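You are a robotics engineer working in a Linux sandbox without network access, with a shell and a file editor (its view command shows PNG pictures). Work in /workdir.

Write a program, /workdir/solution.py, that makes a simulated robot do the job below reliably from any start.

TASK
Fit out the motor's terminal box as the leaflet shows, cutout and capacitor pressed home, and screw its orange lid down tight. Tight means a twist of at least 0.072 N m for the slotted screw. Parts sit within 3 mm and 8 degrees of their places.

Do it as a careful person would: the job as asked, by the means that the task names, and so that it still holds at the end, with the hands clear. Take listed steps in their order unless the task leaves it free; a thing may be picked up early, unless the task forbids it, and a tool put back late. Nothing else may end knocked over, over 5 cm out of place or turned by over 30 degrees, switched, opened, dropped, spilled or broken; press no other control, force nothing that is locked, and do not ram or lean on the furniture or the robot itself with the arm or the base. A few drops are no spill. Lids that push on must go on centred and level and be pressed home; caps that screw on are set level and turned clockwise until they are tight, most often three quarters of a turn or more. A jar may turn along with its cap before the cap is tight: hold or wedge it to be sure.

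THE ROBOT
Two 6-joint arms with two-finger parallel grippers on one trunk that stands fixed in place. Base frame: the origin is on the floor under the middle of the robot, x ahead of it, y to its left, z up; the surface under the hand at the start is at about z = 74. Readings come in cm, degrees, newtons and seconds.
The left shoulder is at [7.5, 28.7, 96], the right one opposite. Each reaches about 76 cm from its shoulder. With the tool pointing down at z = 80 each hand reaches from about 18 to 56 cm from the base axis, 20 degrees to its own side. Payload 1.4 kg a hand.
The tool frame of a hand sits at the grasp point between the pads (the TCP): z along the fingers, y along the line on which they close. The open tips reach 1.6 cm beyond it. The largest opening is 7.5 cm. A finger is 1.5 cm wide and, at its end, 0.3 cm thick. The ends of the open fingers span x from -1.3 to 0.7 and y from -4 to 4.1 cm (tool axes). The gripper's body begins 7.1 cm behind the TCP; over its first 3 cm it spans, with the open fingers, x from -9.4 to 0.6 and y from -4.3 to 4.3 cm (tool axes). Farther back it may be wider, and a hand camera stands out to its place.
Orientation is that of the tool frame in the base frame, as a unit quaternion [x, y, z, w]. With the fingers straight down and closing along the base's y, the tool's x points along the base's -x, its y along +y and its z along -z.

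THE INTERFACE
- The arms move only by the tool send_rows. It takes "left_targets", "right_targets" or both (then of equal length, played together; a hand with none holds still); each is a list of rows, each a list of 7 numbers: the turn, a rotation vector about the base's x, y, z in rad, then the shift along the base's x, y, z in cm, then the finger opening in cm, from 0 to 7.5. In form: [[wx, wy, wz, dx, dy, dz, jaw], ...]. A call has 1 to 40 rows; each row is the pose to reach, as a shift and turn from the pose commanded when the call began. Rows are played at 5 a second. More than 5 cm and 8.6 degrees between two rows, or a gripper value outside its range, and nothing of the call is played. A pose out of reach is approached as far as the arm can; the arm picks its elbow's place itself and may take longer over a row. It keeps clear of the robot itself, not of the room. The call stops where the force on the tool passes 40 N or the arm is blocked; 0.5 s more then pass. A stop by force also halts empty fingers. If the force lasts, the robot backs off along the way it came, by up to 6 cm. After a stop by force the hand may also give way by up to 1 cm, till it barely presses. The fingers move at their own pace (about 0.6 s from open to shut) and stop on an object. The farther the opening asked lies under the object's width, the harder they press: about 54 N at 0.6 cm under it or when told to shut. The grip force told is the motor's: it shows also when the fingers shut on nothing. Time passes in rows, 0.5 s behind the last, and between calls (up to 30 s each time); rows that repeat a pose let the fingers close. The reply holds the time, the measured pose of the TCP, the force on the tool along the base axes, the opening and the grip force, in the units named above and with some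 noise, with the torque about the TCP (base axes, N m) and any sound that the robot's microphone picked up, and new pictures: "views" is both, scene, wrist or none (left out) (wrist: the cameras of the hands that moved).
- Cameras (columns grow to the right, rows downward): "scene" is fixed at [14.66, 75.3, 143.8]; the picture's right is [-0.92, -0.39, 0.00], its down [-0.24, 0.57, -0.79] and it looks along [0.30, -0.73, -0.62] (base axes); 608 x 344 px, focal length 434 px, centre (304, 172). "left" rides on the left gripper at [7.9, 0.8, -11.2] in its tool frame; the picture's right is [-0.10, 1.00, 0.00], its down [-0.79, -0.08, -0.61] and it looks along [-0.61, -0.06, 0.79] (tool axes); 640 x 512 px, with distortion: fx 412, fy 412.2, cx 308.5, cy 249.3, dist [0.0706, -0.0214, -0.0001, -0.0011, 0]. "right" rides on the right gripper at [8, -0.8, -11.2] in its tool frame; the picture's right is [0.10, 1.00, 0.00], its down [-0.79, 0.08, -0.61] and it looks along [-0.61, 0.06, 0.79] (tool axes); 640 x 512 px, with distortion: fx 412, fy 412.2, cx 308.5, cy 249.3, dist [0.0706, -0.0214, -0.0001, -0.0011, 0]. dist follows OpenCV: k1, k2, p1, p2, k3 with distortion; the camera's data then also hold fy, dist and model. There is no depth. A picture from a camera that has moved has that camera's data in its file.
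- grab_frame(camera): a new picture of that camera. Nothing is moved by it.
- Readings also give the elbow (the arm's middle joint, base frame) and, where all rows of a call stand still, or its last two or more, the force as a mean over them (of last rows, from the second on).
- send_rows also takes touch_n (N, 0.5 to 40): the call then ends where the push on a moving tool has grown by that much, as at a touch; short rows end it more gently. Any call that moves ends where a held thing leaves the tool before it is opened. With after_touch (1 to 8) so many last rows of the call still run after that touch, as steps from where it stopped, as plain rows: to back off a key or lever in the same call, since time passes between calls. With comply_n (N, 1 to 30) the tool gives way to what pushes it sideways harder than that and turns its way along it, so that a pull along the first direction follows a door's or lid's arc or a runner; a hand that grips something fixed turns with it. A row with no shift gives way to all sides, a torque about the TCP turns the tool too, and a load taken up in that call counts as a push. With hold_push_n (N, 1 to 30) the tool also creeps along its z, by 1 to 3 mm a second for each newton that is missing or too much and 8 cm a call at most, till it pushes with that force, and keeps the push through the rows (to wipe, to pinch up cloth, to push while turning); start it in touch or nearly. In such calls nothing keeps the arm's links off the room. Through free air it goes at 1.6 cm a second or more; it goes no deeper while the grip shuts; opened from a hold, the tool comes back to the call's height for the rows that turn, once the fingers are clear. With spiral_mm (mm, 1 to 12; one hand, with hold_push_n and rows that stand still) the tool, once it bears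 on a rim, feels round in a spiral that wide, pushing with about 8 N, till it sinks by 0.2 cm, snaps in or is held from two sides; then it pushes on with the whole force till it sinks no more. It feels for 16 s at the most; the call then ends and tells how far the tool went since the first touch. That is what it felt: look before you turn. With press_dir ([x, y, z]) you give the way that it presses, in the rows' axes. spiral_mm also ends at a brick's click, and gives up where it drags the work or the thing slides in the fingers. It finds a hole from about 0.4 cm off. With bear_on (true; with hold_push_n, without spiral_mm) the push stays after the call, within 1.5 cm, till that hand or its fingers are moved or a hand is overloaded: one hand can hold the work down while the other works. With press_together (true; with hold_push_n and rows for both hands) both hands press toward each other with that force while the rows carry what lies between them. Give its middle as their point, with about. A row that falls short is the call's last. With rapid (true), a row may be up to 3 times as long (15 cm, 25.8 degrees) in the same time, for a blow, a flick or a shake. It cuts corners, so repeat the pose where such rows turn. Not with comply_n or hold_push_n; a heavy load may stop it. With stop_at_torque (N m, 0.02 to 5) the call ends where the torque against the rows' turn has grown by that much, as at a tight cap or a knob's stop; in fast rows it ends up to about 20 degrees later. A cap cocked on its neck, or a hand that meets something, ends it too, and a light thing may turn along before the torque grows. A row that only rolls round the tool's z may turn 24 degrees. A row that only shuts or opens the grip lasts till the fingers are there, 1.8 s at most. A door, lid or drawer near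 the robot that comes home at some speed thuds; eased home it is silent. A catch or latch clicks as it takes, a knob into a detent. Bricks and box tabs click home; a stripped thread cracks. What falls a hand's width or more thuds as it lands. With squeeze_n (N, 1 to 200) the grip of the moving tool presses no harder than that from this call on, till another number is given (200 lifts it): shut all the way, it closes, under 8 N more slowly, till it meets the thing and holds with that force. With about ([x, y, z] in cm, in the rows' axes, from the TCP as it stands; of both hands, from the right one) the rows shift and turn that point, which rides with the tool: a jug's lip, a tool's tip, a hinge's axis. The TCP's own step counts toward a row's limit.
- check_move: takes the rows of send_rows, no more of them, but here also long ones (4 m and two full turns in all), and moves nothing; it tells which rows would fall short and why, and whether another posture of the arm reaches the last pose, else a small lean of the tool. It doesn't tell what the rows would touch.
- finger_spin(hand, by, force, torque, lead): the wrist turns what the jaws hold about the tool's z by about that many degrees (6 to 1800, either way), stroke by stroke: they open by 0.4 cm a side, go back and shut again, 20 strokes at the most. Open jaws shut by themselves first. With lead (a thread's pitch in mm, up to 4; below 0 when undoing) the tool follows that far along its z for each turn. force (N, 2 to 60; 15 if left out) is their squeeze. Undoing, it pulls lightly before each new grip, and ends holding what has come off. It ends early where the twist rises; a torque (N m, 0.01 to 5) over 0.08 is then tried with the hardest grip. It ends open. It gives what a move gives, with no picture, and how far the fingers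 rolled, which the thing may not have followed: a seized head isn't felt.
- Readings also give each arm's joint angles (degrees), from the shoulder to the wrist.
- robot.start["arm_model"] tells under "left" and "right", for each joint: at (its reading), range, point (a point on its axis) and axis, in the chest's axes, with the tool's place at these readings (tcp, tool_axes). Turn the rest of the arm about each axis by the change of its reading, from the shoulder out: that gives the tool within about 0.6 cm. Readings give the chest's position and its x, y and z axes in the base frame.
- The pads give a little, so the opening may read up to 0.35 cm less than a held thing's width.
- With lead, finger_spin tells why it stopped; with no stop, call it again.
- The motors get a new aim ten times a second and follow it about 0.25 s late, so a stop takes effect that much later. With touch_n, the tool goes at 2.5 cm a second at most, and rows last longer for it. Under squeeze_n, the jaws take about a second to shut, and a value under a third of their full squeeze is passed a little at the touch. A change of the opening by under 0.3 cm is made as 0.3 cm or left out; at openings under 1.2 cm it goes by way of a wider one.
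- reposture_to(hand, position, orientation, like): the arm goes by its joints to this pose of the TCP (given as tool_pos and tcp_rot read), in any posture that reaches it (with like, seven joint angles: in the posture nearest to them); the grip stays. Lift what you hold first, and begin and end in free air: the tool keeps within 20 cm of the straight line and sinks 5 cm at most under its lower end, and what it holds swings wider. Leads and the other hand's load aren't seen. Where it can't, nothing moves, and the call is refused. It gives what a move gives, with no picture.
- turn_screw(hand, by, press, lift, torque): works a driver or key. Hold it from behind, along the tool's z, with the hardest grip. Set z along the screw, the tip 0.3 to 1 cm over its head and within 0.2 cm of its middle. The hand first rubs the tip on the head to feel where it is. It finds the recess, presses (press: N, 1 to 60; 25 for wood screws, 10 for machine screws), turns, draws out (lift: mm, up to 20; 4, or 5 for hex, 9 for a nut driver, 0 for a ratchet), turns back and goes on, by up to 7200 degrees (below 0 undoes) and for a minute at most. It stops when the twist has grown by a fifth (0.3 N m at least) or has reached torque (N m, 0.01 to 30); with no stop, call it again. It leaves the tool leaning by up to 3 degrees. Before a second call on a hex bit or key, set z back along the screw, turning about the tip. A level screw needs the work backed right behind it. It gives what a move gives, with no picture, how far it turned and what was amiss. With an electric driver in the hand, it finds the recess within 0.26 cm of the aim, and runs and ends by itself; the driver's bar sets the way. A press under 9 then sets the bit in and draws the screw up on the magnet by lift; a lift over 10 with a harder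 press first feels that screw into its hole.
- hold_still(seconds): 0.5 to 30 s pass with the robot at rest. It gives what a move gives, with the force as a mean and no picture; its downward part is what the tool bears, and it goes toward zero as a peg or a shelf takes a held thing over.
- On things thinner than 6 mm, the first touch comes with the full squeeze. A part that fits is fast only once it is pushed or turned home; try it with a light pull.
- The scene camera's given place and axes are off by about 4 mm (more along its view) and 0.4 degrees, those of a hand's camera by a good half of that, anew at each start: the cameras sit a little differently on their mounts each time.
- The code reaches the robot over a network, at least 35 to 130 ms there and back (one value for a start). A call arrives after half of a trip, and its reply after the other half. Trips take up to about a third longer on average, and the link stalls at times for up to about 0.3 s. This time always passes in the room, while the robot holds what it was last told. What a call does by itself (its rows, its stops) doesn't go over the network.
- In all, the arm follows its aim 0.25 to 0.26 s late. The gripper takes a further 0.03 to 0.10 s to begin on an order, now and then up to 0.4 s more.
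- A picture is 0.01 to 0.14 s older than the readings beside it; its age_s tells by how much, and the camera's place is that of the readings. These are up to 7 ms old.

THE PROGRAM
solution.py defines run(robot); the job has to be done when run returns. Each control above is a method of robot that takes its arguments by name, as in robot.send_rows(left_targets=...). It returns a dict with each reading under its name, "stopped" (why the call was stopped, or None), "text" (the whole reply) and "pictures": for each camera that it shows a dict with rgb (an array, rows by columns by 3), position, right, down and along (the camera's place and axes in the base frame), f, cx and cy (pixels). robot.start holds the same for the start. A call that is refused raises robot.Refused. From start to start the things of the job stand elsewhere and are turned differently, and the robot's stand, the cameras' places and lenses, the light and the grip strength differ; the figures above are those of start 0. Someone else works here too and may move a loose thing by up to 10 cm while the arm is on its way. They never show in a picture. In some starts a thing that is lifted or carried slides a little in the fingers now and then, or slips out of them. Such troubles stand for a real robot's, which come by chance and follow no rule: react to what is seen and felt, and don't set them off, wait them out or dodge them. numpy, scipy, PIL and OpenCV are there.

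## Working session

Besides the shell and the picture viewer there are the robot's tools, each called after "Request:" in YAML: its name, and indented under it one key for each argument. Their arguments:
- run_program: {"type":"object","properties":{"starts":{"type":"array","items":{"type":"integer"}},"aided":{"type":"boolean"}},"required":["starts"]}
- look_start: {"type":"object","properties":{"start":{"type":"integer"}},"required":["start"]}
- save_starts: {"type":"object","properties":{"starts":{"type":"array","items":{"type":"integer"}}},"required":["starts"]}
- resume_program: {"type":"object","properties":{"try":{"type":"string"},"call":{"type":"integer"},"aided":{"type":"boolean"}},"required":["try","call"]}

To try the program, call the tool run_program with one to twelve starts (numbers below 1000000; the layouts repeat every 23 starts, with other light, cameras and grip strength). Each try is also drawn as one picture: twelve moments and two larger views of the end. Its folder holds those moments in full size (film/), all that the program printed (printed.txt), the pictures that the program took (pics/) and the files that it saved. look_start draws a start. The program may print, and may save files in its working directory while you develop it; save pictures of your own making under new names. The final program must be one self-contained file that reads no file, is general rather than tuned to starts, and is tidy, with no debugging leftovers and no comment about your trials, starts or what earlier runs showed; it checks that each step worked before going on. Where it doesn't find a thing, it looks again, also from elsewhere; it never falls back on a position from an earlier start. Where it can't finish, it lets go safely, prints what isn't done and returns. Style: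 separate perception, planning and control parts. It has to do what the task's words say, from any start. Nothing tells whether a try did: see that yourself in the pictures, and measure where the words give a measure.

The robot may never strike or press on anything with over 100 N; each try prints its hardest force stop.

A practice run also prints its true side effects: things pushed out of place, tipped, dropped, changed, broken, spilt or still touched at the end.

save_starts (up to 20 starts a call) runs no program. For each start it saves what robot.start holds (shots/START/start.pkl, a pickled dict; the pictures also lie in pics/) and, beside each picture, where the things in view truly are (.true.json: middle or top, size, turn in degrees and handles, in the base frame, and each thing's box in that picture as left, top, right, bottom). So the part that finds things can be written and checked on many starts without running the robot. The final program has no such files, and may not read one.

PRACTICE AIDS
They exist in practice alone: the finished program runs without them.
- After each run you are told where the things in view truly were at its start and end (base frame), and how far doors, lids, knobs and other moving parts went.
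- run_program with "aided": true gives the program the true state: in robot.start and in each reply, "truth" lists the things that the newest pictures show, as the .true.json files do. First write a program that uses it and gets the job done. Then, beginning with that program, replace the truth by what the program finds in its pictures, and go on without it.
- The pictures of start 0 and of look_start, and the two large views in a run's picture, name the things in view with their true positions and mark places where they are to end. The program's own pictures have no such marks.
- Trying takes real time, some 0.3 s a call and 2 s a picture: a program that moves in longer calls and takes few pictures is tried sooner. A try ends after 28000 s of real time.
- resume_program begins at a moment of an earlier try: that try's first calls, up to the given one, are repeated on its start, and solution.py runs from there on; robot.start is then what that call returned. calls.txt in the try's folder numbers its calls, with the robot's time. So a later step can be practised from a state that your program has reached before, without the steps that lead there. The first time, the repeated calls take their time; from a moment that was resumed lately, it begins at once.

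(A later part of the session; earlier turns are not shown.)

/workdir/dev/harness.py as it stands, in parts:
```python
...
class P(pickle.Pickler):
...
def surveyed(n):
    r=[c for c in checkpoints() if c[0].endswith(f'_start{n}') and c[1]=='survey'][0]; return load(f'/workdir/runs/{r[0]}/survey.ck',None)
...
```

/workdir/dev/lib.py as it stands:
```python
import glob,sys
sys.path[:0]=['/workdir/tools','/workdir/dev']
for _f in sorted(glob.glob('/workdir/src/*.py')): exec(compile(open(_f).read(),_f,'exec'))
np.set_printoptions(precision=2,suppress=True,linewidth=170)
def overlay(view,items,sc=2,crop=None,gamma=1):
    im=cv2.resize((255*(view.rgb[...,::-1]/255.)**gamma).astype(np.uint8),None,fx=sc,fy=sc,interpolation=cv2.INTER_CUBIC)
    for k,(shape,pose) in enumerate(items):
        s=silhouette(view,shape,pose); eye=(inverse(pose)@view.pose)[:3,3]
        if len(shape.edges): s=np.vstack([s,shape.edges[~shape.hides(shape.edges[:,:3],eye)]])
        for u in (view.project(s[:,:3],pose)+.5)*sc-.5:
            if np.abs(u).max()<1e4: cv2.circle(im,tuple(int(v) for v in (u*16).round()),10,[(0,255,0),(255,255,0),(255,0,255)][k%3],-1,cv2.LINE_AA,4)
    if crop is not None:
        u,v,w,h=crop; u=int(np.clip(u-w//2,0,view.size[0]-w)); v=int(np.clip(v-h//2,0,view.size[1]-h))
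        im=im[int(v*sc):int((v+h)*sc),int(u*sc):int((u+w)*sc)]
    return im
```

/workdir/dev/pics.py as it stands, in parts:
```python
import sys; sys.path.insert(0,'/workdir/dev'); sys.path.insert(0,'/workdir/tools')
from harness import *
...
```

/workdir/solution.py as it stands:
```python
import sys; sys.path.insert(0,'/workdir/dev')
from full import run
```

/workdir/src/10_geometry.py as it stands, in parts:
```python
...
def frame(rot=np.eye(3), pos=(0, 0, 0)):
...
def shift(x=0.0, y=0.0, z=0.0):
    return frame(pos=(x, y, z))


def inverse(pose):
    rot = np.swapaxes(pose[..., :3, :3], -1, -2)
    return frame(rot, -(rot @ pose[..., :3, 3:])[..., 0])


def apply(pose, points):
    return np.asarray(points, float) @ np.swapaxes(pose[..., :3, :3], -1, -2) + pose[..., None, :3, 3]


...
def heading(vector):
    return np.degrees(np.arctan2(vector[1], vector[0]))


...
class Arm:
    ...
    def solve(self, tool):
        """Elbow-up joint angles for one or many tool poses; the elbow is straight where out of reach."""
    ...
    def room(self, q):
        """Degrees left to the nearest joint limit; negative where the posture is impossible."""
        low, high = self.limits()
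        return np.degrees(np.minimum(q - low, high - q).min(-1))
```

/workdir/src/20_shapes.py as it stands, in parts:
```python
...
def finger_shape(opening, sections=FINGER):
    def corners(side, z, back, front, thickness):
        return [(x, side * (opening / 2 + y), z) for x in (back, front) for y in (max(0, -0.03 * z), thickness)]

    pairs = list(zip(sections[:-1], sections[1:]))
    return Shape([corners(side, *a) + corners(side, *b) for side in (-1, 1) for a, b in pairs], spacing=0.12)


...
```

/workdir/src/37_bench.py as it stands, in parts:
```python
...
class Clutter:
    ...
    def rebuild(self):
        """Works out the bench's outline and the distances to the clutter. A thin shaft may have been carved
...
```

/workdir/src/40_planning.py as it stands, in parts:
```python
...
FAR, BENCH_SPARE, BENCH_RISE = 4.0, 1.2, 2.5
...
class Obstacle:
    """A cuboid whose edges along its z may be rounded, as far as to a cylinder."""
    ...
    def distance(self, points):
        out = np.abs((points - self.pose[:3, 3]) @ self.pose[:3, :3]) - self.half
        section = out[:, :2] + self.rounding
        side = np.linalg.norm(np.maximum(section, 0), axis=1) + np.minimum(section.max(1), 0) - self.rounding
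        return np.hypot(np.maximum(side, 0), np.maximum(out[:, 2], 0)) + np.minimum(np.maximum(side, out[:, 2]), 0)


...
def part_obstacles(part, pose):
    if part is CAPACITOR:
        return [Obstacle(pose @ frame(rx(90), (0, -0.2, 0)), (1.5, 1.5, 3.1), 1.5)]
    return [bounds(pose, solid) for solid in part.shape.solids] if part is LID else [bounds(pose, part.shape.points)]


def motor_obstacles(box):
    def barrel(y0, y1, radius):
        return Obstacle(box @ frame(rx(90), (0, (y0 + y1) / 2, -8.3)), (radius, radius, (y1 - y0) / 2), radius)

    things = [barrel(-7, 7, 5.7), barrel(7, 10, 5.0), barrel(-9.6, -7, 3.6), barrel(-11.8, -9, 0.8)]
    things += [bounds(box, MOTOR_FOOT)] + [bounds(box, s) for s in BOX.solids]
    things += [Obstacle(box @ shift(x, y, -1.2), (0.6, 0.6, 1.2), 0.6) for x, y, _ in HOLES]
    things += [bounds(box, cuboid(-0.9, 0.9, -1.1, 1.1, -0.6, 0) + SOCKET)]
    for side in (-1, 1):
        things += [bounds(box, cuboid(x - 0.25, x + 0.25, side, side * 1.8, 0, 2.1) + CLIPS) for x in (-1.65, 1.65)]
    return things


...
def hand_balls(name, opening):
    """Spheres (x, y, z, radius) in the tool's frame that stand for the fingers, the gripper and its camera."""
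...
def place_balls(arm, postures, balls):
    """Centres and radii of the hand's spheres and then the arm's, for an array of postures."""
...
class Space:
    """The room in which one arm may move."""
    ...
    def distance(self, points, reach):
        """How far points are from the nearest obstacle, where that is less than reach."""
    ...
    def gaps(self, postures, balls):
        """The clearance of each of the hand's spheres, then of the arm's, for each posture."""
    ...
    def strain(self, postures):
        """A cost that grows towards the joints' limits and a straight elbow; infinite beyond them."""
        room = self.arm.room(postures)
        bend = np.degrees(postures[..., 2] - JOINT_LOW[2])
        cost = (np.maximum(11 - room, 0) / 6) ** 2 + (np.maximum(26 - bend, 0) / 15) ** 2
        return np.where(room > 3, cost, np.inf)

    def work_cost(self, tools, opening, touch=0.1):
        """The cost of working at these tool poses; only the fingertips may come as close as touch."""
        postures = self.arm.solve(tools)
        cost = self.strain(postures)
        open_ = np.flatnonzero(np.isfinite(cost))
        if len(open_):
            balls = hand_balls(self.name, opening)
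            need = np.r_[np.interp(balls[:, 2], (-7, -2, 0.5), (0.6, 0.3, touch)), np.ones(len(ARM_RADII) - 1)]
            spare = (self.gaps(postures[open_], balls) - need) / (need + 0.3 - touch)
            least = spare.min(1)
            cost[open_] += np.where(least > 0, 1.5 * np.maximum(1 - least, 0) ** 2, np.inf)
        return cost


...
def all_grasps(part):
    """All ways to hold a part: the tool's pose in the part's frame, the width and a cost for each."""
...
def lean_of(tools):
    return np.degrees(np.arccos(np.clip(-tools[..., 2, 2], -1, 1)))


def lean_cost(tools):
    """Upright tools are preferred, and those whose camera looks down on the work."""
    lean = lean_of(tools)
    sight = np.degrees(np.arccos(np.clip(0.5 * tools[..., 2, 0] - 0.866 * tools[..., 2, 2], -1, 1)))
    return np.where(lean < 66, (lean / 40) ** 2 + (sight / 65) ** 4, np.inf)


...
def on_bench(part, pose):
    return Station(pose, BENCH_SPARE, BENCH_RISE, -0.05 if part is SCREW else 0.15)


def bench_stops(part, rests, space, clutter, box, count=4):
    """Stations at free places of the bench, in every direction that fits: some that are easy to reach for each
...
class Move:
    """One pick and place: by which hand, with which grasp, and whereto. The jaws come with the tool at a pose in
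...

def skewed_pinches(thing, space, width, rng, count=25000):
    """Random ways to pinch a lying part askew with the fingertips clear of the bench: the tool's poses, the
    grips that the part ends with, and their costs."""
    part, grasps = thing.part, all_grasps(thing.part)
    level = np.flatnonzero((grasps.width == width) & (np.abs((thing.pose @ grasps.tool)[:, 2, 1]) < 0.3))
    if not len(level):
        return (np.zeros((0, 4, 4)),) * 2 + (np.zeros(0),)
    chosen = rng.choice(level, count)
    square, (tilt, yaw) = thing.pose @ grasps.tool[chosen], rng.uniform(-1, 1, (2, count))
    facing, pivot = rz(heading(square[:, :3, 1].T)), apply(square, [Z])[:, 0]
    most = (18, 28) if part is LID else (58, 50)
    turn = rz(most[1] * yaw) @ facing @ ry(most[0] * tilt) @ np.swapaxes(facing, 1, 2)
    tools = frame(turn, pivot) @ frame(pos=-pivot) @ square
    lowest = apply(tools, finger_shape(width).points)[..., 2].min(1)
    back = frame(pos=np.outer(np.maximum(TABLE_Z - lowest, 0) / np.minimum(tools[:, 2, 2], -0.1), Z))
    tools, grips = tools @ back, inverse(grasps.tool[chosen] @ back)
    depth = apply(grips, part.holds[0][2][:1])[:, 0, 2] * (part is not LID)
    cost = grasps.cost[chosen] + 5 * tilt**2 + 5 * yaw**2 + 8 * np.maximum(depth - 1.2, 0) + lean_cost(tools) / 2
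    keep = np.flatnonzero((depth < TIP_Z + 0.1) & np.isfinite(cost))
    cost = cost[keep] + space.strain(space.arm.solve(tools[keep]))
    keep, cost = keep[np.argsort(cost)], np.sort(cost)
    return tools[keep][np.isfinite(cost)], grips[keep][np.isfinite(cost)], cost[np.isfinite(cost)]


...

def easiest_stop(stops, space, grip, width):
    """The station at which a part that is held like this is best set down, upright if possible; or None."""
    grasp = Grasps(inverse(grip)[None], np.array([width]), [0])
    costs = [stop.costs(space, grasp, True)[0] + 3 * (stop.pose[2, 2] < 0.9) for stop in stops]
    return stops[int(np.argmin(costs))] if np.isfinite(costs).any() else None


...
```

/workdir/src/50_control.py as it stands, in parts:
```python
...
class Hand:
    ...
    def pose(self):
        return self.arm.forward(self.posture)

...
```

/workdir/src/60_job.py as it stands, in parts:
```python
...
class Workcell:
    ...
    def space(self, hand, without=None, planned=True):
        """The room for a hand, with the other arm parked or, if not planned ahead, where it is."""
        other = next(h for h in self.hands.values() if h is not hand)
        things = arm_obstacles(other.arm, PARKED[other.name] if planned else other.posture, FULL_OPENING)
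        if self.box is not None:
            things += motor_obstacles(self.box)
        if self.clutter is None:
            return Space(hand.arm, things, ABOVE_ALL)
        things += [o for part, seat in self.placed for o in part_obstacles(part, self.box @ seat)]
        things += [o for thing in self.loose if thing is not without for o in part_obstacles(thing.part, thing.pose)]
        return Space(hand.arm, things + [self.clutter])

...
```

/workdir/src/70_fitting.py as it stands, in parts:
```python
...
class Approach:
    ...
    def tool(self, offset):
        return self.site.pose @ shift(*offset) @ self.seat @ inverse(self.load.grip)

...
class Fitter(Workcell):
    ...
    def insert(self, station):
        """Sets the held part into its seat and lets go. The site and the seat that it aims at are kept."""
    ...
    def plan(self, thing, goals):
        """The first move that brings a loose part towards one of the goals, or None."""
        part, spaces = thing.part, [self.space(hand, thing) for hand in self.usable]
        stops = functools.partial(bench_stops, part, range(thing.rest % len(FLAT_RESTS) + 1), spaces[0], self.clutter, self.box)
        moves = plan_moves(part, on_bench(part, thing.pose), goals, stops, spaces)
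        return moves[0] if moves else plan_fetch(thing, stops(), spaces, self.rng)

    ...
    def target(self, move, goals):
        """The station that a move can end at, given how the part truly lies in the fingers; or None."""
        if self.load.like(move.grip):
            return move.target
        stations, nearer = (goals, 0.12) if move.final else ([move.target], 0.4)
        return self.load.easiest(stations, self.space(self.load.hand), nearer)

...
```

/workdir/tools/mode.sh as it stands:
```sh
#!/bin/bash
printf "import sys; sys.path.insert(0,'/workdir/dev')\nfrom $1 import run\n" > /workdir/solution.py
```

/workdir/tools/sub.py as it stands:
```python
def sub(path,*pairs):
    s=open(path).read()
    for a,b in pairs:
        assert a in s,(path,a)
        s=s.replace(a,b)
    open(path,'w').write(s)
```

View /workdir/tmp/b.png

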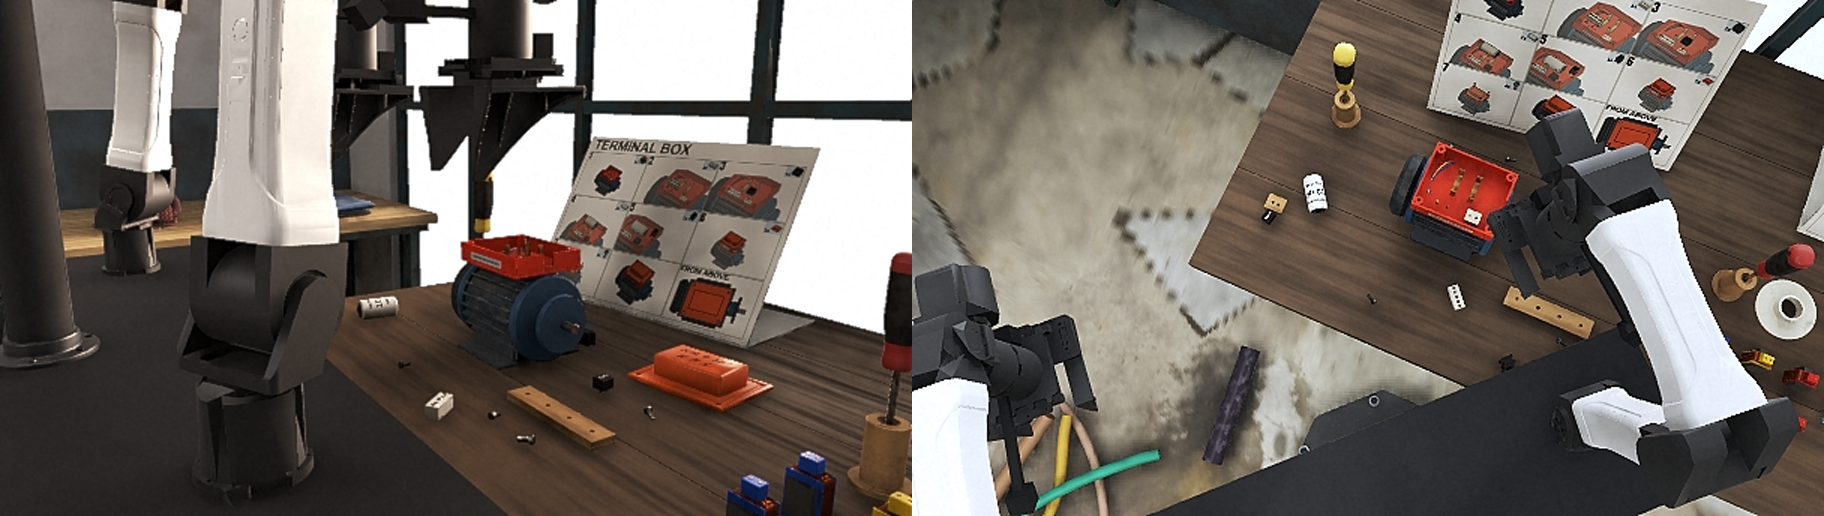

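View /workdir/tmp/a.png

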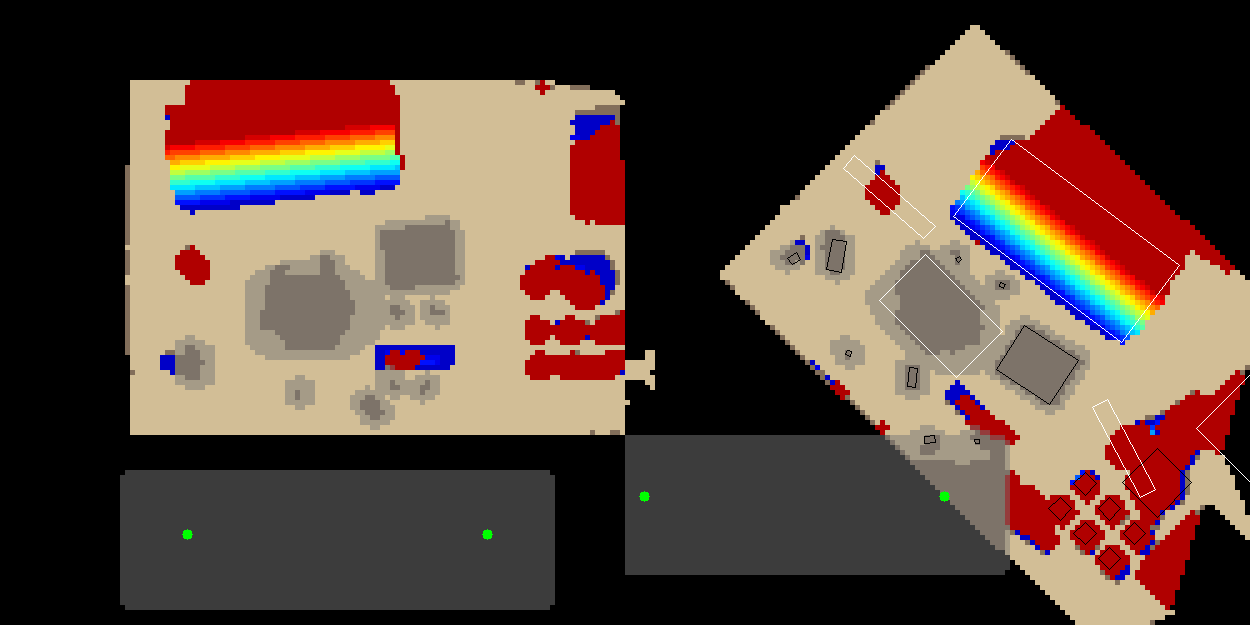

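```bash
cd /workdir; cp src/40_planning.py tmp/40_planning.bak; cat > /tmp/e.py <<'EOF'
import sys,re; sys.path.insert(0,'/workdir/tools')
from sub import sub
p='/workdir/src/40_planning.py'
s=open(p).read()
a=s.index('def skewed_pinches('); b=s.index('def easiest_stop(')
s=s[:a]+'''class Pinches:
    """Ways to pinch a lying part askew. Each is a square grasp's number, and the shares of the greatest tilt and
    yaw by which the tool is turned away from that."""

    def __init__(self, thing, space, width):
        self.thing, self.space, self.width, self.opening = thing, space, width, min(width + 1.9, FULL_OPENING)
        self.crowded = Space(space.arm, space.obstacles + part_obstacles(thing.part, thing.pose))
        self.grasps = all_grasps(thing.part)
        self.level = np.flatnonzero((self.grasps.width == width) & (np.abs((thing.pose @ self.grasps.tool)[:, 2, 1]) < 0.3))

    def poses(self, ways):
        """The shut tool's poses with the fingertips clear of the bench, the grips that result, and their costs."""
        part, chosen, (tilt, yaw) = self.thing.part, self.level[ways[:, 0].astype(int)], ways[:, 1:].T
        square, most = self.thing.pose @ self.grasps.tool[chosen], (18, 28) if part is LID else (58, 50)
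        facing, pivot = rz(heading(square[:, :3, 1].T)), apply(square, [Z])[:, 0]
        turn = rz(most[1] * yaw) @ facing @ ry(most[0] * tilt) @ np.swapaxes(facing, 1, 2)
        tools = frame(turn, pivot) @ frame(pos=-pivot) @ square
        lowest = apply(tools, finger_shape(self.width).points)[..., 2].min(1)
        back = frame(pos=np.outer(np.maximum(TABLE_Z - lowest, 0) / np.minimum(tools[:, 2, 2], -0.1), Z))
        tools, grips = tools @ back, inverse(self.grasps.tool[chosen] @ back)
        depth = apply(grips, part.holds[0][2][:1])[:, 0, 2] * (part is not LID)
        cost = self.grasps.cost[chosen] + 5 * tilt**2 + 5 * yaw**2 + 8 * np.maximum(depth - 1.2, 0) + lean_cost(tools) / 2
        return tools, grips, np.where(depth < TIP_Z + 0.1, cost + self.space.strain(self.space.arm.solve(tools)), np.inf)

    def sinks(self, tools):
        return (self.opening - self.width) / 2 * np.abs(tools[..., 2, 1])

    def costs(self, ways, penalty):
        tools, _, cost = self.poses(ways)
        low, high = (frame(pos=np.outer(self.sinks(tools) + z, Z)) @ tools for z in (0.3, BENCH_RISE))
        cost += sum(self.crowded.work_cost(raised, self.opening, 0.25, penalty) for raised in (low, high)) / 2
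        cost[~self.space.in_view(high, self.thing.pose[:3, 3] + Z / 2)] += penalty
        return cost + self.space.work_cost(tools, self.width, -0.05, penalty)

    def best(self, rng, count=25000):
        """The cheapest ways and their costs, found by varying the better ones of a random lot less and less."""
        low, high = (0, -1, -1), (len(self.level) - 1, 1, 1)
        ways = rng.uniform(low, high, (count, 3))
        ways = ways[np.isfinite(self.poses(ways)[2])][:1500]
        for spread in (0.15, 0.08, 0.04, 0.02) * bool(len(ways)):
            ways = ways[np.argsort(self.costs(ways, 10))[:30]]
            varied = np.repeat(ways, 10, 0) + rng.normal(0, spread, (10 * len(ways), 3)) * (12, 1, 1)
            ways = np.vstack([ways, np.clip(varied, low, high)])
        return sorted(zip(self.costs(ways, np.inf), ways), key=first)[:8] if len(ways) else []


def plan_fetch(thing, stops, spaces, rng):
    """A move that brings a part which cannot be gripped squarely to a better place on the bench; or None."""
    stops = [stop for stop in stops if np.linalg.norm((stop.pose - thing.pose)[:2, 3]) > 5]
    kinds = [Pinches(thing, space, width) for space in spaces for width in np.unique(all_grasps(thing.part).width)]
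    options = [(cost, way, kind) for kind in kinds if len(kind.level) for cost, way in kind.best(rng) if np.isfinite(cost)]
    for cost, way, kind in sorted(options, key=first):
        (tool,), (grip,), _ = kind.poses(way[None])
        stop, sink = easiest_stop(stops, kind.space, grip, kind.width), kind.sinks(tool)
        if stop:
            move = Move(kind.space.name, inverse(thing.pose) @ shift(z=sink) @ tool, kind.width, stop, False, cost)
            move.grip, move.opening, move.askew, move.sink = grip, kind.opening, True, sink
            return move
    return None


'''+s[b:]
open(p,'w').write(s)
sub(p,('''    def work_cost(self, tools, opening, touch=0.1):
        """The cost of working at these tool poses; only the fingertips may come as close as touch."""''','''    def work_cost(self, tools, opening, touch=0.1, penalty=np.inf):
        """The cost of working at these tool poses. Only the fingertips may come as close as touch; whatever comes
        too close adds the penalty."""'''),
('''            cost[open_] += np.where(least > 0, 1.5 * np.maximum(1 - least, 0) ** 2, np.inf)
        return cost
''','''            cost[open_] += 1.5 * np.maximum(1 - least, 0) ** 2 + np.where(least > 0, 0, penalty)
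        return cost

    def in_view(self, tools, point):
        """Whether the hand's camera has a free line of sight to a point from these tool poses."""
        cameras = (tools @ CAMERA_MOUNT[self.name])[:, None, :3, 3]
        way = cameras + np.linspace(0.2, 0.9, 8)[:, None] * (point - cameras)
        return self.distance(way.reshape(-1, 3), 1).reshape(len(tools), -1).min(1) > 0.3
'''))
EOF
python /tmp/e.py; cd dev; cat > t9.py <<'EOF'
from harness import *
rng=np.random.default_rng(0)
for s,k,pos in ((8,GROMMET,(60,2)),(11,SCREW,(54,-32.5)),(11,SCREW,(17.6,-36.4)),(6,SCREW,(65,-4.8))):
    c=surveyed(s); c.__class__=Job; c.clutter.rebuild()
    th=min((t for t in c.loose if t.part is k),key=lambda t:np.linalg.norm(t.pose[:2,3]-pos))
    if k is SCREW: c.loose=[t for t in c.loose if t.part is SCREW]; c.placed=[(LID,np.eye(4))]
    else: c.loose=[t for t in c.loose if t.part in (SCREW,LID,GROMMET)]
    print(s,k.name,th.pose[:2,3],heading(th.pose[:3,2]))
    for sl in (0,1.5,9):
      c.clutter.slack=sl
      for h in c.usable:
        for w in np.unique(all_grasps(k).width):
            t0=time.time(); P=Pinches(th,c.space(h,th),w); b=P.best(rng) if len(P.level) else []
            if b:
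                W=np.array([x[1] for x in b]); T,G,_=P.poses(W[:1]); print('  ',sl,h.name,w,f'{b[0][0]:.1f} soft {P.costs(W,10).min():.1f}',W[0,1:],int(lean_of(T[0])),G[0,:3,3],f'{time.time()-t0:.1f}s')
EOF
python t9.py
```

```text
8 grommet [60.03  2.05] 0.0
   0 left 1.4 inf soft 52.8 [0.38 0.43] 57 [ 0.18 -0.    1.36] 3.7s
   0 left 2.1 inf soft 76.3 [0.49 1.  ] 29 [ 0.08 -0.    1.4 ] 3.1s
   0 right 1.4 inf soft 35.8 [-0.75 -1.  ] 59 [ 0.07 -0.    1.37] 3.5s
   0 right 2.1 inf soft 34.3 [-0.85  0.7 ] 60 [ 0.16 -0.    1.66] 2.3s
   1.5 left 1.4 inf soft 53.3 [0.4  0.46] 58 [-0.07 -0.    1.37] 3.3s
   1.5 left 2.1 inf soft 76.5 [0.48 1.  ] 29 [ 0.08 -0.    1.4 ] 1.9s
   1.5 right 1.4 inf soft 35.1 [-0.73 -1.  ] 58 [-0.08 -0.    1.66] 2.9s
   1.5 right 2.1 inf soft 36.9 [-0.76  0.82] 59 [ 0.17 -0.    1.61] 2.1s
   9 left 1.4 inf soft 53.3 [0.41 0.47] 58 [ 0.18 -0.    1.36] 3.0s
   9 left 2.1 inf soft 76.1 [0.56 0.94] 35 [-0.18 -0.    1.32] 2.1s
   9 right 1.4 inf soft 35.8 [-0.75 -1.  ] 59 [ 0.07 -0.    1.37] 3.2s
   9 right 2.1 inf soft 33.4 [-0.87  0.69] 60 [ 0.16 -0.    1.67] 2.9s
11 screw [ 54.   -32.46] -6.92344068298082
   0 right 0.88 inf soft 38.3 [0.19 0.81] 12 [ 0.31 -0.    1.29] 3.3s
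   0 right 1.8 4.5 soft 4.5 [-0.04 -0.49] 35 [-0.04  0.55  1.27] 3.2s
   1.5 right 0.88 11.9 soft 11.9 [-0.42  0.81] 49 [ 0.29 -0.    1.46] 3.6s
   1.5 right 1.8 2.4 soft 2.4 [-0.03 -0.28] 15 [-0.07  0.55  1.15] 3.4s
   9 right 0.88 2.7 soft 2.7 [-0.07  0.62] 5 [ 0.06 -0.    1.26] 2.6s
   9 right 1.8 1.0 soft 1.0 [-0.01  0.07] 0 [-0.1   0.55  1.15] 3.0s
11 screw [ 17.55 -36.43] 37.70824446474669
   0 right 0.88 inf soft 34.3 [0.19 0.26] 42 [ 0.01 -0.    1.5 ] 1.9s
   0 right 1.8 inf soft 54.2 [0.19 0.8 ] 32 [-0.05  0.55  1.5 ] 1.6s
   1.5 right 0.88 5.1 soft 5.1 [0.02 0.18] 36 [ 0.27 -0.    1.52] 2.0s
   1.5 right 1.8 7.4 soft 7.4 [-0.08  0.56] 35 [0.21 0.55 1.5 ] 1.5s
   9 right 0.88 7.5 soft 7.5 [-0.58 -0.39] 36 [ 0.3  -0.    1.59] 2.1s
   9 right 1.8 5.7 soft 5.7 [-0.03  0.67] 35 [-0.04  0.55  1.25] 1.4s
6 screw [65.09 -4.76] 54.705997138840154
   0 left 0.88 inf soft 25.0 [-0.25  1.  ] 52 [ 0.07 -0.    1.62] 1.3s
   0 left 1.8 inf soft 28.6 [ 0.04 -0.38] 50 [0.07 0.55 1.47] 1.2s
   0 right 0.88 7.1 soft 7.1 [0.13 0.32] 49 [ 0.28 -0.    1.26] 1.3s
   0 right 1.8 inf soft 41.2 [-0.42 -1.  ] 30 [-0.07  0.55  1.62] 1.1s
   1.5 left 0.88 inf soft 24.9 [-0.26  0.98] 52 [ 0.07 -0.    1.63] 1.4s
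   1.5 left 1.8 inf soft 28.9 [ 0.   -0.41] 50 [0.07 0.55 1.4 ] 1.7s
   1.5 right 0.88 7.2 soft 7.2 [0.16 0.35] 49 [ 0.28 -0.    1.28] 1.9s
   1.5 right 1.8 inf soft 46.6 [-0.44 -1.  ] 25 [0.17 0.55 1.59] 1.1s
   9 left 0.88 inf soft 24.9 [-0.25  1.  ] 52 [ 0.07 -0.    1.63] 1.1s
   9 left 1.8 inf soft 28.6 [ 0.03 -0.39] 50 [0.07 0.55 1.46] 1.0s
   9 right 0.88 7.2 soft 7.2 [0.16 0.35] 49 [ 0.28 -0.    1.29] 1.3s
   9 right 1.8 inf soft 54.1 [-0.46 -1.  ] 29 [-0.07  0.55  1.62] 1.1s
```

```bash
cd /workdir/dev; cat > t10.py <<'EOF'
from harness import *
rng=np.random.default_rng(0)
s,k,pos=8,GROMMET,(60,2)
c=surveyed(s); c.__class__=Job; c.clutter.rebuild()
th=min((t for t in c.loose if t.part is k),key=lambda t:np.linalg.norm(t.pose[:2,3]-pos))
c.loose=[t for t in c.loose if t.part in (SCREW,LID,GROMMET)]
print(c.box[:3,3],heading(c.box[:3,1]),th.pose,th.rest)
h=c.hands['right']; sp=c.space(h,th)
for w in (1.4,2.1):
    P=Pinches(th,sp,w); _c=P.costs; P.costs=lambda W,p:_c(W,10); b=P.best(rng); W=np.array([b[0][1]]); T,G,co=P.poses(W); print(w,b[0],co,T[0,:3,2],T[0,:3,0],np.degrees(h.arm.solve(T)))
    for z,o,S_ in ((0,w,sp),(P.sinks(T[0])+.3,P.opening,P.crowded),(P.sinks(T[0])+2.5,P.opening,P.crowded)):
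        t=shift(z=z)@T; balls=hand_balls('right',o); g=S_.gaps(h.arm.solve(t),balls)[0]; cen=place_balls(h.arm,h.arm.solve(t),balls)[0][0]
        print(round(z,1),sp.in_view(t,th.pose[:3,3]+Z/2),[(balls[i,:3].round().tolist() if i<len(balls) else i-len(balls),round(g[i],2),apply(inverse(c.box),[cen[i]])[0].round().tolist()) for i in np.argsort(g)[:3]])
EOF
python t10.py
```

```text
[50.41  4.98 88.6 ] 90.07327192171249 [[ 0.03 -1.    0.   60.03]
 [ 1.    0.03  0.    2.05]
 [ 0.    0.    1.   74.94]
 [ 0.    0.    0.    1.  ]] 0
1.4 (np.float64(34.34342254865335), array([63.11, -0.73, -0.98])) [13.32] [ 0.24  0.82 -0.52] [-0.85 -0.08 -0.52] [[ 17.79  82.35  38.93  16.16  44.81 -14.69]]
0 [ True] [([0.0, -1.0, 1.0], np.float64(0.08), [10.0, -4.0, -14.0]), ([0.0, -1.0, 1.0], np.float64(0.23), [9.0, -4.0, -14.0]), ([0.0, -1.0, 1.0], np.float64(0.24), [10.0, -4.0, -14.0])]
0.9 [ True] [([-1.0, 3.0, -6.0], np.float64(-0.02), [7.0, -8.0, -6.0]), ([-1.0, 3.0, -5.0], np.float64(0.13), [7.0, -7.0, -7.0]), ([-0.0, -2.0, 1.0], np.float64(0.14), [11.0, -4.0, -14.0])]
3.1 [ True] [([-1.0, 3.0, -5.0], np.float64(0.74), [7.0, -7.0, -5.0]), ([0.0, -2.0, 1.0], np.float64(0.75), [10.0, -4.0, -12.0]), ([-1.0, 3.0, -6.0], np.float64(0.78), [7.0, -8.0, -4.0])]
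2.1 (np.float64(36.261066846835405), array([171.42,  -0.78,   0.8 ])) [13.04] [ 0.24  0.83 -0.5 ] [-0.87 -0.05 -0.5 ] [[ 17.72  82.59  39.52  13.66  46.09 -18.56]]
0 [ True] [([0.0, -1.0, 1.0], np.float64(0.08), [10.0, -4.0, -14.0]), ([-1.0, 2.0, -6.0], np.float64(0.16), [7.0, -8.0, -8.0]), ([0.0, -1.0, 1.0], np.float64(0.22), [10.0, -4.0, -14.0])]
1.0 [ True] [([0.0, -2.0, 1.0], np.float64(-0.11), [10.0, -4.0, -14.0]), ([0.0, -2.0, 1.0], np.float64(-0.09), [10.0, -4.0, -14.0]), ([-1.0, 3.0, -6.0], np.float64(-0.08), [7.0, -7.0, -6.0])]
3.2 [ True] [([-1.0, 3.0, -6.0], np.float64(0.64), [7.0, -7.0, -4.0]), ([9.0, -1.0, -12.0], np.float64(0.65), [-1.0, -15.0, -8.0]), ([0.0, -2.0, 1.0], np.float64(0.7), [10.0, -4.0, -12.0])]
```

```bash
cd /workdir; cat > /tmp/e.py <<'EOF'
import sys,re; sys.path.insert(0,'/workdir/tools')
from sub import sub
sub('/workdir/src/40_planning.py',('''def motor_obstacles(box):
    def barrel(y0, y1, radius):
        return Obstacle(box @ frame(rx(90), (0, (y0 + y1) / 2, -8.3)), (radius, radius, (y1 - y0) / 2), radius)

    things = [barrel(-7, 7, 5.7), barrel(7, 10, 5.0), barrel''','''def motor_obstacles(box, slack):
    def barrel(y0, y1, radius):
        return Obstacle(box @ frame(rx(90), (0, (y0 + y1) / 2, -8.3)), (radius, radius, (y1 - y0) / 2), radius)

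    things = [barrel(-7, 7, 5.7 - slack), barrel(7, 10, 5.0 - slack), barrel'''))
sub('/workdir/src/60_job.py',('motor_obstacles(self.box)','motor_obstacles(self.box, self.clutter.slack / 2 if self.clutter else 0)'))
EOF
python /tmp/e.py; cd dev; grep -l motor_obstacles *.py; cat > t10.py <<'EOF'
from harness import *
for s,k,pos in ((8,GROMMET,(60,2)),(31,GROMMET,(60,2)),(11,SCREW,(54,-32.5)),(11,SCREW,(17.6,-36.4)),(34,SCREW,(54,-32.5)),(34,SCREW,(17.6,-36.4))):
    c=surveyed(s); c.__class__=Job; c.clutter.rebuild()
    th=min((t for t in c.loose if t.part is k),key=lambda t:np.linalg.norm(t.pose[:2,3]-pos))
    if k is SCREW: c.loose=[t for t in c.loose if t.part is SCREW]; c.placed=[(LID,np.eye(4))]
    else: c.loose=[t for t in c.loose if t.part in (SCREW,LID,GROMMET)]
    goals=c.goals(k,k.seats if k is not SCREW else [shift(*HOLES[0]+.4*Z)@t for t in k.seats])
    for c.clutter.slack in (0,.7,1.5):
        t0=time.time(); m=c.plan(th,goals)
        print(s,k.name,th.pose[:2,3],c.clutter.slack,m and (m.hand,m.askew,m.width,round(m.cost,1),int(lean_of(th.pose@m.tool)),m.target.pose[:2,3]),f'{time.time()-t0:.0f}s')
        if m: break
EOF
python t10.py; grep CHECK ../runs/064_start31/log.txt ../runs/064_start34/log.txt
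```

```text
exp1.py
exp7.py
t1.py
8 grommet [60.03  2.05] 0 None 11s
8 grommet [60.03  2.05] 0.7 None 10s
8 grommet [60.03  2.05] 1.5 None 13s
31 grommet [60.07  2.2 ] 0 None 10s
31 grommet [60.07  2.2 ] 0.7 None 10s
31 grommet [60.07  2.2 ] 1.5 None 10s
11 screw [ 54.   -32.46] 0 ('right', True, np.float64(1.8), np.float64(4.5), 35, array([ 28.87, -19.57])) 9s
11 screw [ 17.55 -36.43] 0 None 6s
11 screw [ 17.55 -36.43] 0.7 None 5s
11 screw [ 17.55 -36.43] 1.5 ('right', True, np.float64(0.88), np.float64(5.2), 36, array([ 28.87, -19.57])) 7s
34 screw [ 54.01 -32.68] 0 ('right', True, np.float64(1.8), np.float64(5.1), 20, array([ 28.79, -19.82])) 9s
34 screw [ 17.37 -36.19] 0 None 9s
34 screw [ 17.37 -36.19] 0.7 None 8s
34 screw [ 17.37 -36.19] 1.5 ('right', True, np.float64(0.88), np.float64(5.3), 39, array([ 24.79, -24.82])) 9s
../runs/064_start31/log.txt:CHECKPOINT survey call 67 t=140.5
../runs/064_start31/log.txt:CHECKPOINT s1 call 94 t=193.5
../runs/064_start31/log.txt:CHECKPOINT s2 call 151 t=289.7
../runs/064_start31/log.txt:CHECKPOINT s3 call 215 t=388.8
../runs/064_start34/log.txt:CHECKPOINT survey call 66 t=136.6
../runs/064_start34/log.txt:CHECKPOINT s1 call 104 t=216.2
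../runs/064_start34/log.txt:CHECKPOINT s2 call 194 t=371.3
../runs/064_start34/log.txt:CHECKPOINT s3 call 234 t=424.8
```

```bash
cd /workdir/dev; cat > t10.py <<'EOF'
from harness import *
rng=np.random.default_rng(0)
s,k,pos=8,GROMMET,(60,2)
c=surveyed(s); c.__class__=Job; c.clutter.rebuild(); c.clutter.slack=1.5
th=min((t for t in c.loose if t.part is k),key=lambda t:np.linalg.norm(t.pose[:2,3]-pos))
c.loose=[t for t in c.loose if t.part in (SCREW,LID,GROMMET)]
h=c.hands['right']; sp=c.space(h,th)
for w in (1.4,2.1):
    P=Pinches(th,sp,w); _c=P.costs; P.costs=lambda W,p:_c(W,10); b=P.best(rng); W=np.array([b[0][1]]); T,G,co=P.poses(W); print(w,b[0],co,T[0,:3,2],T[0,:3,0],np.degrees(h.arm.solve(T)))
    for z,o,S_ in ((0,w,sp),(P.sinks(T[0])+.3,P.opening,P.crowded),(P.sinks(T[0])+2.5,P.opening,P.crowded)):
        t=shift(z=z)@T; balls=hand_balls('right',o); g=S_.gaps(h.arm.solve(t),balls)[0]; cen=place_balls(h.arm,h.arm.solve(t),balls)[0][0]
        print(round(z,1),sp.in_view(t,th.pose[:3,3]+Z/2),[(balls[i,:3].round().tolist() if i<len(balls) else i-len(balls),round(g[i],2),apply(inverse(c.box),[cen[i]])[0].round().tolist()) for i in np.argsort(g)[:3]])
EOF
python t10.py
```

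```text
1.4 (np.float64(21.199952303529496), array([63.16, -0.7 , -0.99])) [12.58] [ 0.26  0.8  -0.54] [-0.84 -0.09 -0.54] [[ 18.24  80.74  41.53  15.02  42.92 -13.91]]
0 [ True] [([0.0, -1.0, 1.0], np.float64(0.08), [10.0, -4.0, -14.0]), ([0.0, -1.0, 1.0], np.float64(0.24), [9.0, -4.0, -14.0]), ([0.0, -1.0, 1.0], np.float64(0.25), [10.0, -4.0, -14.0])]
0.9 [ True] [([0.0, -2.0, 1.0], np.float64(0.14), [10.0, -4.0, -14.0]), ([-0.0, -2.0, 1.0], np.float64(0.15), [11.0, -4.0, -14.0]), ([0.0, -2.0, 1.0], np.float64(0.18), [10.0, -4.0, -14.0])]
3.1 [ True] [([0.0, -2.0, 1.0], np.float64(0.76), [10.0, -4.0, -12.0]), ([0.0, -2.0, 1.0], np.float64(0.91), [10.0, -4.0, -12.0]), ([-0.0, 3.0, -8.0], np.float64(0.92), [6.0, -9.0, -3.0])]
2.1 (np.float64(24.270665476910647), array([171.14,  -0.76,   0.8 ])) [12.78] [ 0.24  0.83 -0.51] [-0.86 -0.06 -0.51] [[ 17.91  82.43  39.3   14.45  45.45 -17.46]]
0 [ True] [([0.0, -1.0, 1.0], np.float64(0.08), [10.0, -4.0, -14.0]), ([0.0, -1.0, 1.0], np.float64(0.22), [10.0, -4.0, -14.0]), ([0.0, -1.0, 1.0], np.float64(0.24), [10.0, -4.0, -14.0])]
1.0 [ True] [([0.0, -2.0, 1.0], np.float64(-0.11), [10.0, -4.0, -14.0]), ([0.0, -2.0, 1.0], np.float64(-0.08), [10.0, -4.0, -14.0]), ([-0.0, -2.0, 1.0], np.float64(0.1), [11.0, -4.0, -14.0])]
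3.2 [ True] [([-1.0, 3.0, -6.0], np.float64(0.57), [7.0, -7.0, -4.0]), ([9.0, -1.0, -12.0], np.float64(0.66), [-1.0, -15.0, -8.0]), ([0.0, -2.0, 1.0], np.float64(0.7), [10.0, -4.0, -12.0])]
```

```bash
cd /workdir; cat > /tmp/e.py <<'EOF'
import sys,re; sys.path.insert(0,'/workdir/tools')
from sub import sub
sub('/workdir/src/40_planning.py',('''    def __init__(self, thing, space, width):
        self.thing, self.space, self.width, self.opening = thing, space, width, min(width + 1.9, FULL_OPENING)''','''    def __init__(self, thing, space, width, spare):
        self.thing, self.space, self.width, self.opening = thing, space, width, min(width + spare, FULL_OPENING)'''),
('''    kinds = [Pinches(thing, space, width) for space in spaces for width in np.unique(all_grasps(thing.part).width)]
''','''    widths = np.unique(all_grasps(thing.part).width)
    kinds = [Pinches(thing, *choice) for choice in itertools.product(spaces, widths, (1.6, 2.6))]
'''),
('''        return cost + self.space.work_cost(tools, self.width, -0.05, penalty)''','''        return cost + self.space.work_cost(tools, self.width, -0.05, penalty) + self.opening - self.width'''))
EOF
python /tmp/e.py; cd dev; cat > t10.py <<'EOF'
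from harness import *
for s,k,pos in ((8,GROMMET,(60,2)),(31,GROMMET,(60,2)),(6,SCREW,(65,-4.8))):
    c=surveyed(s); c.__class__=Job; c.clutter.rebuild()
    th=min((t for t in c.loose if t.part is k),key=lambda t:np.linalg.norm(t.pose[:2,3]-pos))
    if k is SCREW: c.loose=[t for t in c.loose if t.part is SCREW]; c.placed=[(LID,np.eye(4))]
    else: c.loose=[t for t in c.loose if t.part in (SCREW,LID,GROMMET)]
    goals=c.goals(k,k.seats if k is not SCREW else [shift(*HOLES[0]+.4*Z)@t for t in k.seats])
    for c.clutter.slack in (0,.7,1.5):
        t0=time.time(); m=c.plan(th,goals)
        print(s,k.name,th.pose[:2,3],c.clutter.slack,m and (m.hand,m.askew,m.width,m.opening,round(m.cost,1),int(lean_of(th.pose@m.tool)),m.target.pose[:2,3]),f'{time.time()-t0:.0f}s')
        if m: break
EOF
python t10.py
```

```text
8 grommet [60.03  2.05] 0 None 21s
8 grommet [60.03  2.05] 0.7 None 22s
8 grommet [60.03  2.05] 1.5 ('right', True, np.float64(1.4), np.float64(4.0), np.float64(22.5), 57, array([34.41, -2.02])) 25s
31 grommet [60.07  2.2 ] 0 None 20s
31 grommet [60.07  2.2 ] 0.7 None 23s
31 grommet [60.07  2.2 ] 1.5 ('right', True, np.float64(1.4), np.float64(4.0), np.float64(25.8), 57, array([34.47, -1.86])) 18s
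6 screw [65.09 -4.76] 0 ('left', True, np.float64(0.88), np.float64(2.48), np.float64(23.2), 48, array([33.53, -8.04])) 17s
```

```bash
cd /workdir/dev; cat > t10.py <<'EOF'
from harness import *
s,k,pos=6,SCREW,(65,-4.8)
c=surveyed(s); c.__class__=Job; c.clutter.rebuild()
th=min((t for t in c.loose if t.part is k),key=lambda t:np.linalg.norm(t.pose[:2,3]-pos))
c.loose=[t for t in c.loose if t.part is SCREW]; c.placed=[(LID,np.eye(4))]
sp=c.space(c.hands['right'],th); stops=bench_stops(k,range(1),sp,c.clutter,c.box)
for seed in range(3):
  for spare in (1.6,2.6):
    P=Pinches(th,sp,.88,spare); b=P.best(np.random.default_rng(seed))
    T,G,_=P.poses(np.array([x[1] for x in b]))
    print(spare,[round(x[0],1) for x in b][::3],[easiest_stop(stops,sp,g,.88) is not None for g in G[::3]],G[0,:3,3],b[0][1])
EOF
python t10.py
```

```text
1.6 [np.float64(8.9), np.float64(9.1), np.float64(9.2)] [False, False, False] [ 0.28 -0.    1.29] [118.37   0.16   0.36]
2.6 [np.float64(9.7), np.float64(10.2), np.float64(10.3)] [False, True, True] [ 0.28 -0.    1.27] [118.29   0.14   0.33]
1.6 [np.float64(9.8), np.float64(10.1), np.float64(10.2)] [False, False, False] [ 0.28 -0.    1.36] [118.86   0.24   0.49]
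2.6 [np.float64(9.7), np.float64(9.9), np.float64(10.0)] [False, False, False] [ 0.28 -0.    1.27] [118.33   0.14   0.32]
1.6 [np.float64(9.0), np.float64(9.3), np.float64(9.3)] [False, False, False] [ 0.28 -0.    1.3 ] [118.33   0.17   0.37]
2.6 [np.float64(9.7), np.float64(9.8), np.float64(9.8)] [False, False, False] [ 0.28 -0.    1.27] [118.84   0.14   0.32]
```

```bash
cd /workdir; cat > /tmp/e.py <<'EOF'
import sys,re; sys.path.insert(0,'/workdir/tools')
from sub import sub
sub('/workdir/src/40_planning.py',('''    stops = [stop for stop in stops if np.linalg.norm((stop.pose - thing.pose)[:2, 3]) > 5]
''','''    stops = [on_bench(thing.part, shift(z=0.3) @ s.pose) for s in stops if np.linalg.norm((s.pose - thing.pose)[:2, 3]) > 5]
'''))
EOF
python /tmp/e.py; cd dev; sed -i 's/stops=bench_stops(k,range(1),sp,c.clutter,c.box)/stops=[on_bench(k,shift(z=.3)@s.pose) for s in bench_stops(k,range(1),sp,c.clutter,c.box)]/; s/range(3)/range(2)/' t10.py; python t10.py; cd ..; tools/mode.sh short
```

```text
1.6 [np.float64(8.9), np.float64(9.1), np.float64(9.2)] [False, False, False] [ 0.28 -0.    1.29] [118.37   0.16   0.36]
2.6 [np.float64(9.7), np.float64(10.2), np.float64(10.3)] [False, True, True] [ 0.28 -0.    1.27] [118.29   0.14   0.33]
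1.6 [np.float64(9.8), np.float64(10.1), np.float64(10.2)] [False, False, False] [ 0.28 -0.    1.36] [118.86   0.24   0.49]
2.6 [np.float64(9.7), np.float64(9.9), np.float64(10.0)] [False, False, False] [ 0.28 -0.    1.27] [118.33   0.14   0.32]
```

```bash
cd /workdir/dev; cat >> t10.py <<'EOF'
g=G[0]; T=np.array([s.pose for s in stops])@inverse(g); print(lean_of(T)[:3],T[0,2,:3],T[0,2,3]); q=sp.arm.solve(T); print(np.isfinite(sp.strain(q)).sum(),len(q)); print(np.degrees(q[np.argsort(-sp.arm.room(q))[:5]]))
print(lean_of(P.poses(b[0][1][None])[0]), [s.pose[:2,3] for s in stops[::12]])
EOF
python t10.py | tail -9; sed -n '/^def bench_stops/,/^class Move/p' ../src/40_planning.py
```

```text
2.6 [np.float64(9.7), np.float64(9.9), np.float64(10.0)] [False, False, False] [ 0.28 -0.    1.27] [118.33   0.14   0.32]
[50.5 50.5 50.5] [-0.77  0.   -0.64] 75.81132784005518
63 144
[[ 45.56  50.66  99.47 -19.73  11.09   9.3 ]
 [ 52.58  51.24  97.8  -17.28 -17.24 -14.82]
 [ 59.02  46.28 108.07 -21.04 -21.99 -19.44]
 [ 51.49  45.11 111.91 -27.21   6.56   5.44]
 [ -3.69  42.83 115.18 -23.28  25.34  22.98]]
[49.52] [array([33.53, -8.04]), array([36.53, 11.96]), array([ 40.53, -40.04]), array([34.53, -2.04]), array([42.53, 11.96]), array([ 33.53, -40.04]), array([34.53,  5.96]), array([47.53, 15.96]), array([ 33.53, -14.04]), array([30.53, 10.96]), array([49.53, 23.96]), array([ 54.53, -27.04])]
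def bench_stops(part, rests, space, clutter, box, count=4):
    """Stations at free places of the bench, in every direction that fits: some that are easy to reach for each
    arm, and some for both. A part that has to be turned over may also be let go while it still leans."""
    steps, core = np.arange(-38, 39), min(part.radius, part.high[0] + 1.0)
    places = np.array([(x, y, 0) for x in steps for y in steps]) + (*box[:2, 3], TABLE_Z + 0.5)
    places = places[clutter.bare_around(places, max(int(core), 4))]
    room = space.distance(places, 20) - core
    left, right = (np.abs(np.linalg.norm((places - base)[:, :2], axis=1) - 36) for base in ARM_BASE.values())
    merit = np.where(room > 1.0, 3 * np.sqrt(room.clip(0, 10)), -np.inf) - 0.8 * np.maximum(9 - clutter.inland(places), 0)
    ways = [(rest, twin) for rest in rests for twin in ((0, 180) if abs(part.rests[rest][2, 2]) < 0.1 else (0,))]
    poses, body = [], carried_balls(part, np.eye(4))[:, :3]
    for effort in [np.maximum(left, right), left, right] * count:
        if np.isfinite(merit).any():
            place = places[np.argmax(merit - 0.3 * effort)]
            merit[np.linalg.norm(places - place, axis=1) < 6] = -np.inf
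            poses += [part.resting(rest, place, yaw) @ frame(rz(twin)) for yaw in range(0, 360, 30) for rest, twin in ways]
    if len(rests) > 1:
        tipped = [pose @ frame(tip) for pose, tip in zip(poses, itertools.cycle((ry(13), rx(13), ry(-13), rx(-13), ry(13))))]
        poses += [shift(z=TABLE_Z - apply(pose, part.shape.points)[:, 2].min()) @ pose for pose in tipped]
    return [on_bench(part, pose) for pose in poses if space.distance(apply(pose, body), 3).min() > 1.3]


class Move:
```

```bash
cd /workdir; cat > /tmp/e.py <<'EOF'
import sys,re; sys.path.insert(0,'/workdir/tools')
from sub import sub
sub('/workdir/src/40_planning.py',('''        self.level = np.flatnonzero((self.grasps.width == width) & (np.abs((thing.pose @ self.grasps.tool)[:, 2, 1]) < 0.3))
''','''        squares, body = thing.pose @ self.grasps.tool, hand_balls(space.name, width)[-22:]
        clear = (apply(squares, body[:, :3])[..., 2] - body[:, 3]).min(1) > TABLE_Z + 0.5
        self.level = np.flatnonzero(clear & (self.grasps.width == width) & (np.abs(squares[:, 2, 1]) < 0.3))
'''))
sub('/workdir/src/40_planning.py',('''        squares, body = thing.pose @ self.grasps.tool, hand_balls(space.name, width)[-22:]
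        clear = (apply(squares, body[:, :3])[..., 2] - body[:, 3]).min(1) > TABLE_Z + 0.5
''','''        squares, balls = thing.pose @ self.grasps.tool, hand_balls(space.name, width)
        clear = (apply(squares, balls[:, :3])[..., 2] - balls[:, 3])[:, balls[:, 2] < -7].min(1) > TABLE_Z + 0.5
'''))
EOF
python /tmp/e.py; cd dev; python t10.py | head -4;  cat > t10.py <<'EOF'
from harness import *
for s,k,pos in ((8,GROMMET,(60,2)),(31,GROMMET,(60,2))):
    c=surveyed(s); c.__class__=Job; c.clutter.rebuild()
    th=min((t for t in c.loose if t.part is k),key=lambda t:np.linalg.norm(t.pose[:2,3]-pos))
    c.loose=[t for t in c.loose if t.part in (SCREW,LID,GROMMET)]
    goals=c.goals(k,k.seats)
    for c.clutter.slack in (1.5,):
        t0=time.time(); m=c.plan(th,goals)
        print(s,k.name,th.pose[:2,3],c.clutter.slack,m and (m.hand,m.askew,m.width,m.opening,round(m.cost,1),int(lean_of(th.pose@m.tool)),m.target.pose[:2,3]),f'{time.time()-t0:.0f}s')
EOF
python t10.py
```

```text
1.6 [np.float64(11.0), np.float64(11.2), np.float64(11.2)] [True, True, True] [ 0.04 -0.    1.43] [ 0.   -0.06 -0.08]
2.6 [np.float64(10.2), np.float64(10.3), np.float64(10.3)] [True, True, True] [-0.26 -0.    1.36] [50.03 -0.36  0.61]
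1.6 [np.float64(11.1), np.float64(11.3), np.float64(11.4)] [True, True, True] [ 0.04 -0.    1.43] [ 0.25 -0.07 -0.09]
2.6 [np.float64(10.3), np.float64(10.3), np.float64(10.4)] [True, True, True] [-0.26 -0.    1.36] [50.51 -0.36  0.61]
8 grommet [60.03  2.05] 1.5 ('right', True, np.float64(1.4), np.float64(4.0), np.float64(20.1), 57, array([34.41, -2.02])) 27s
31 grommet [60.07  2.2 ] 1.5 ('right', True, np.float64(1.4), np.float64(4.0), np.float64(24.7), 57, array([34.47, -1.86])) 29s
```

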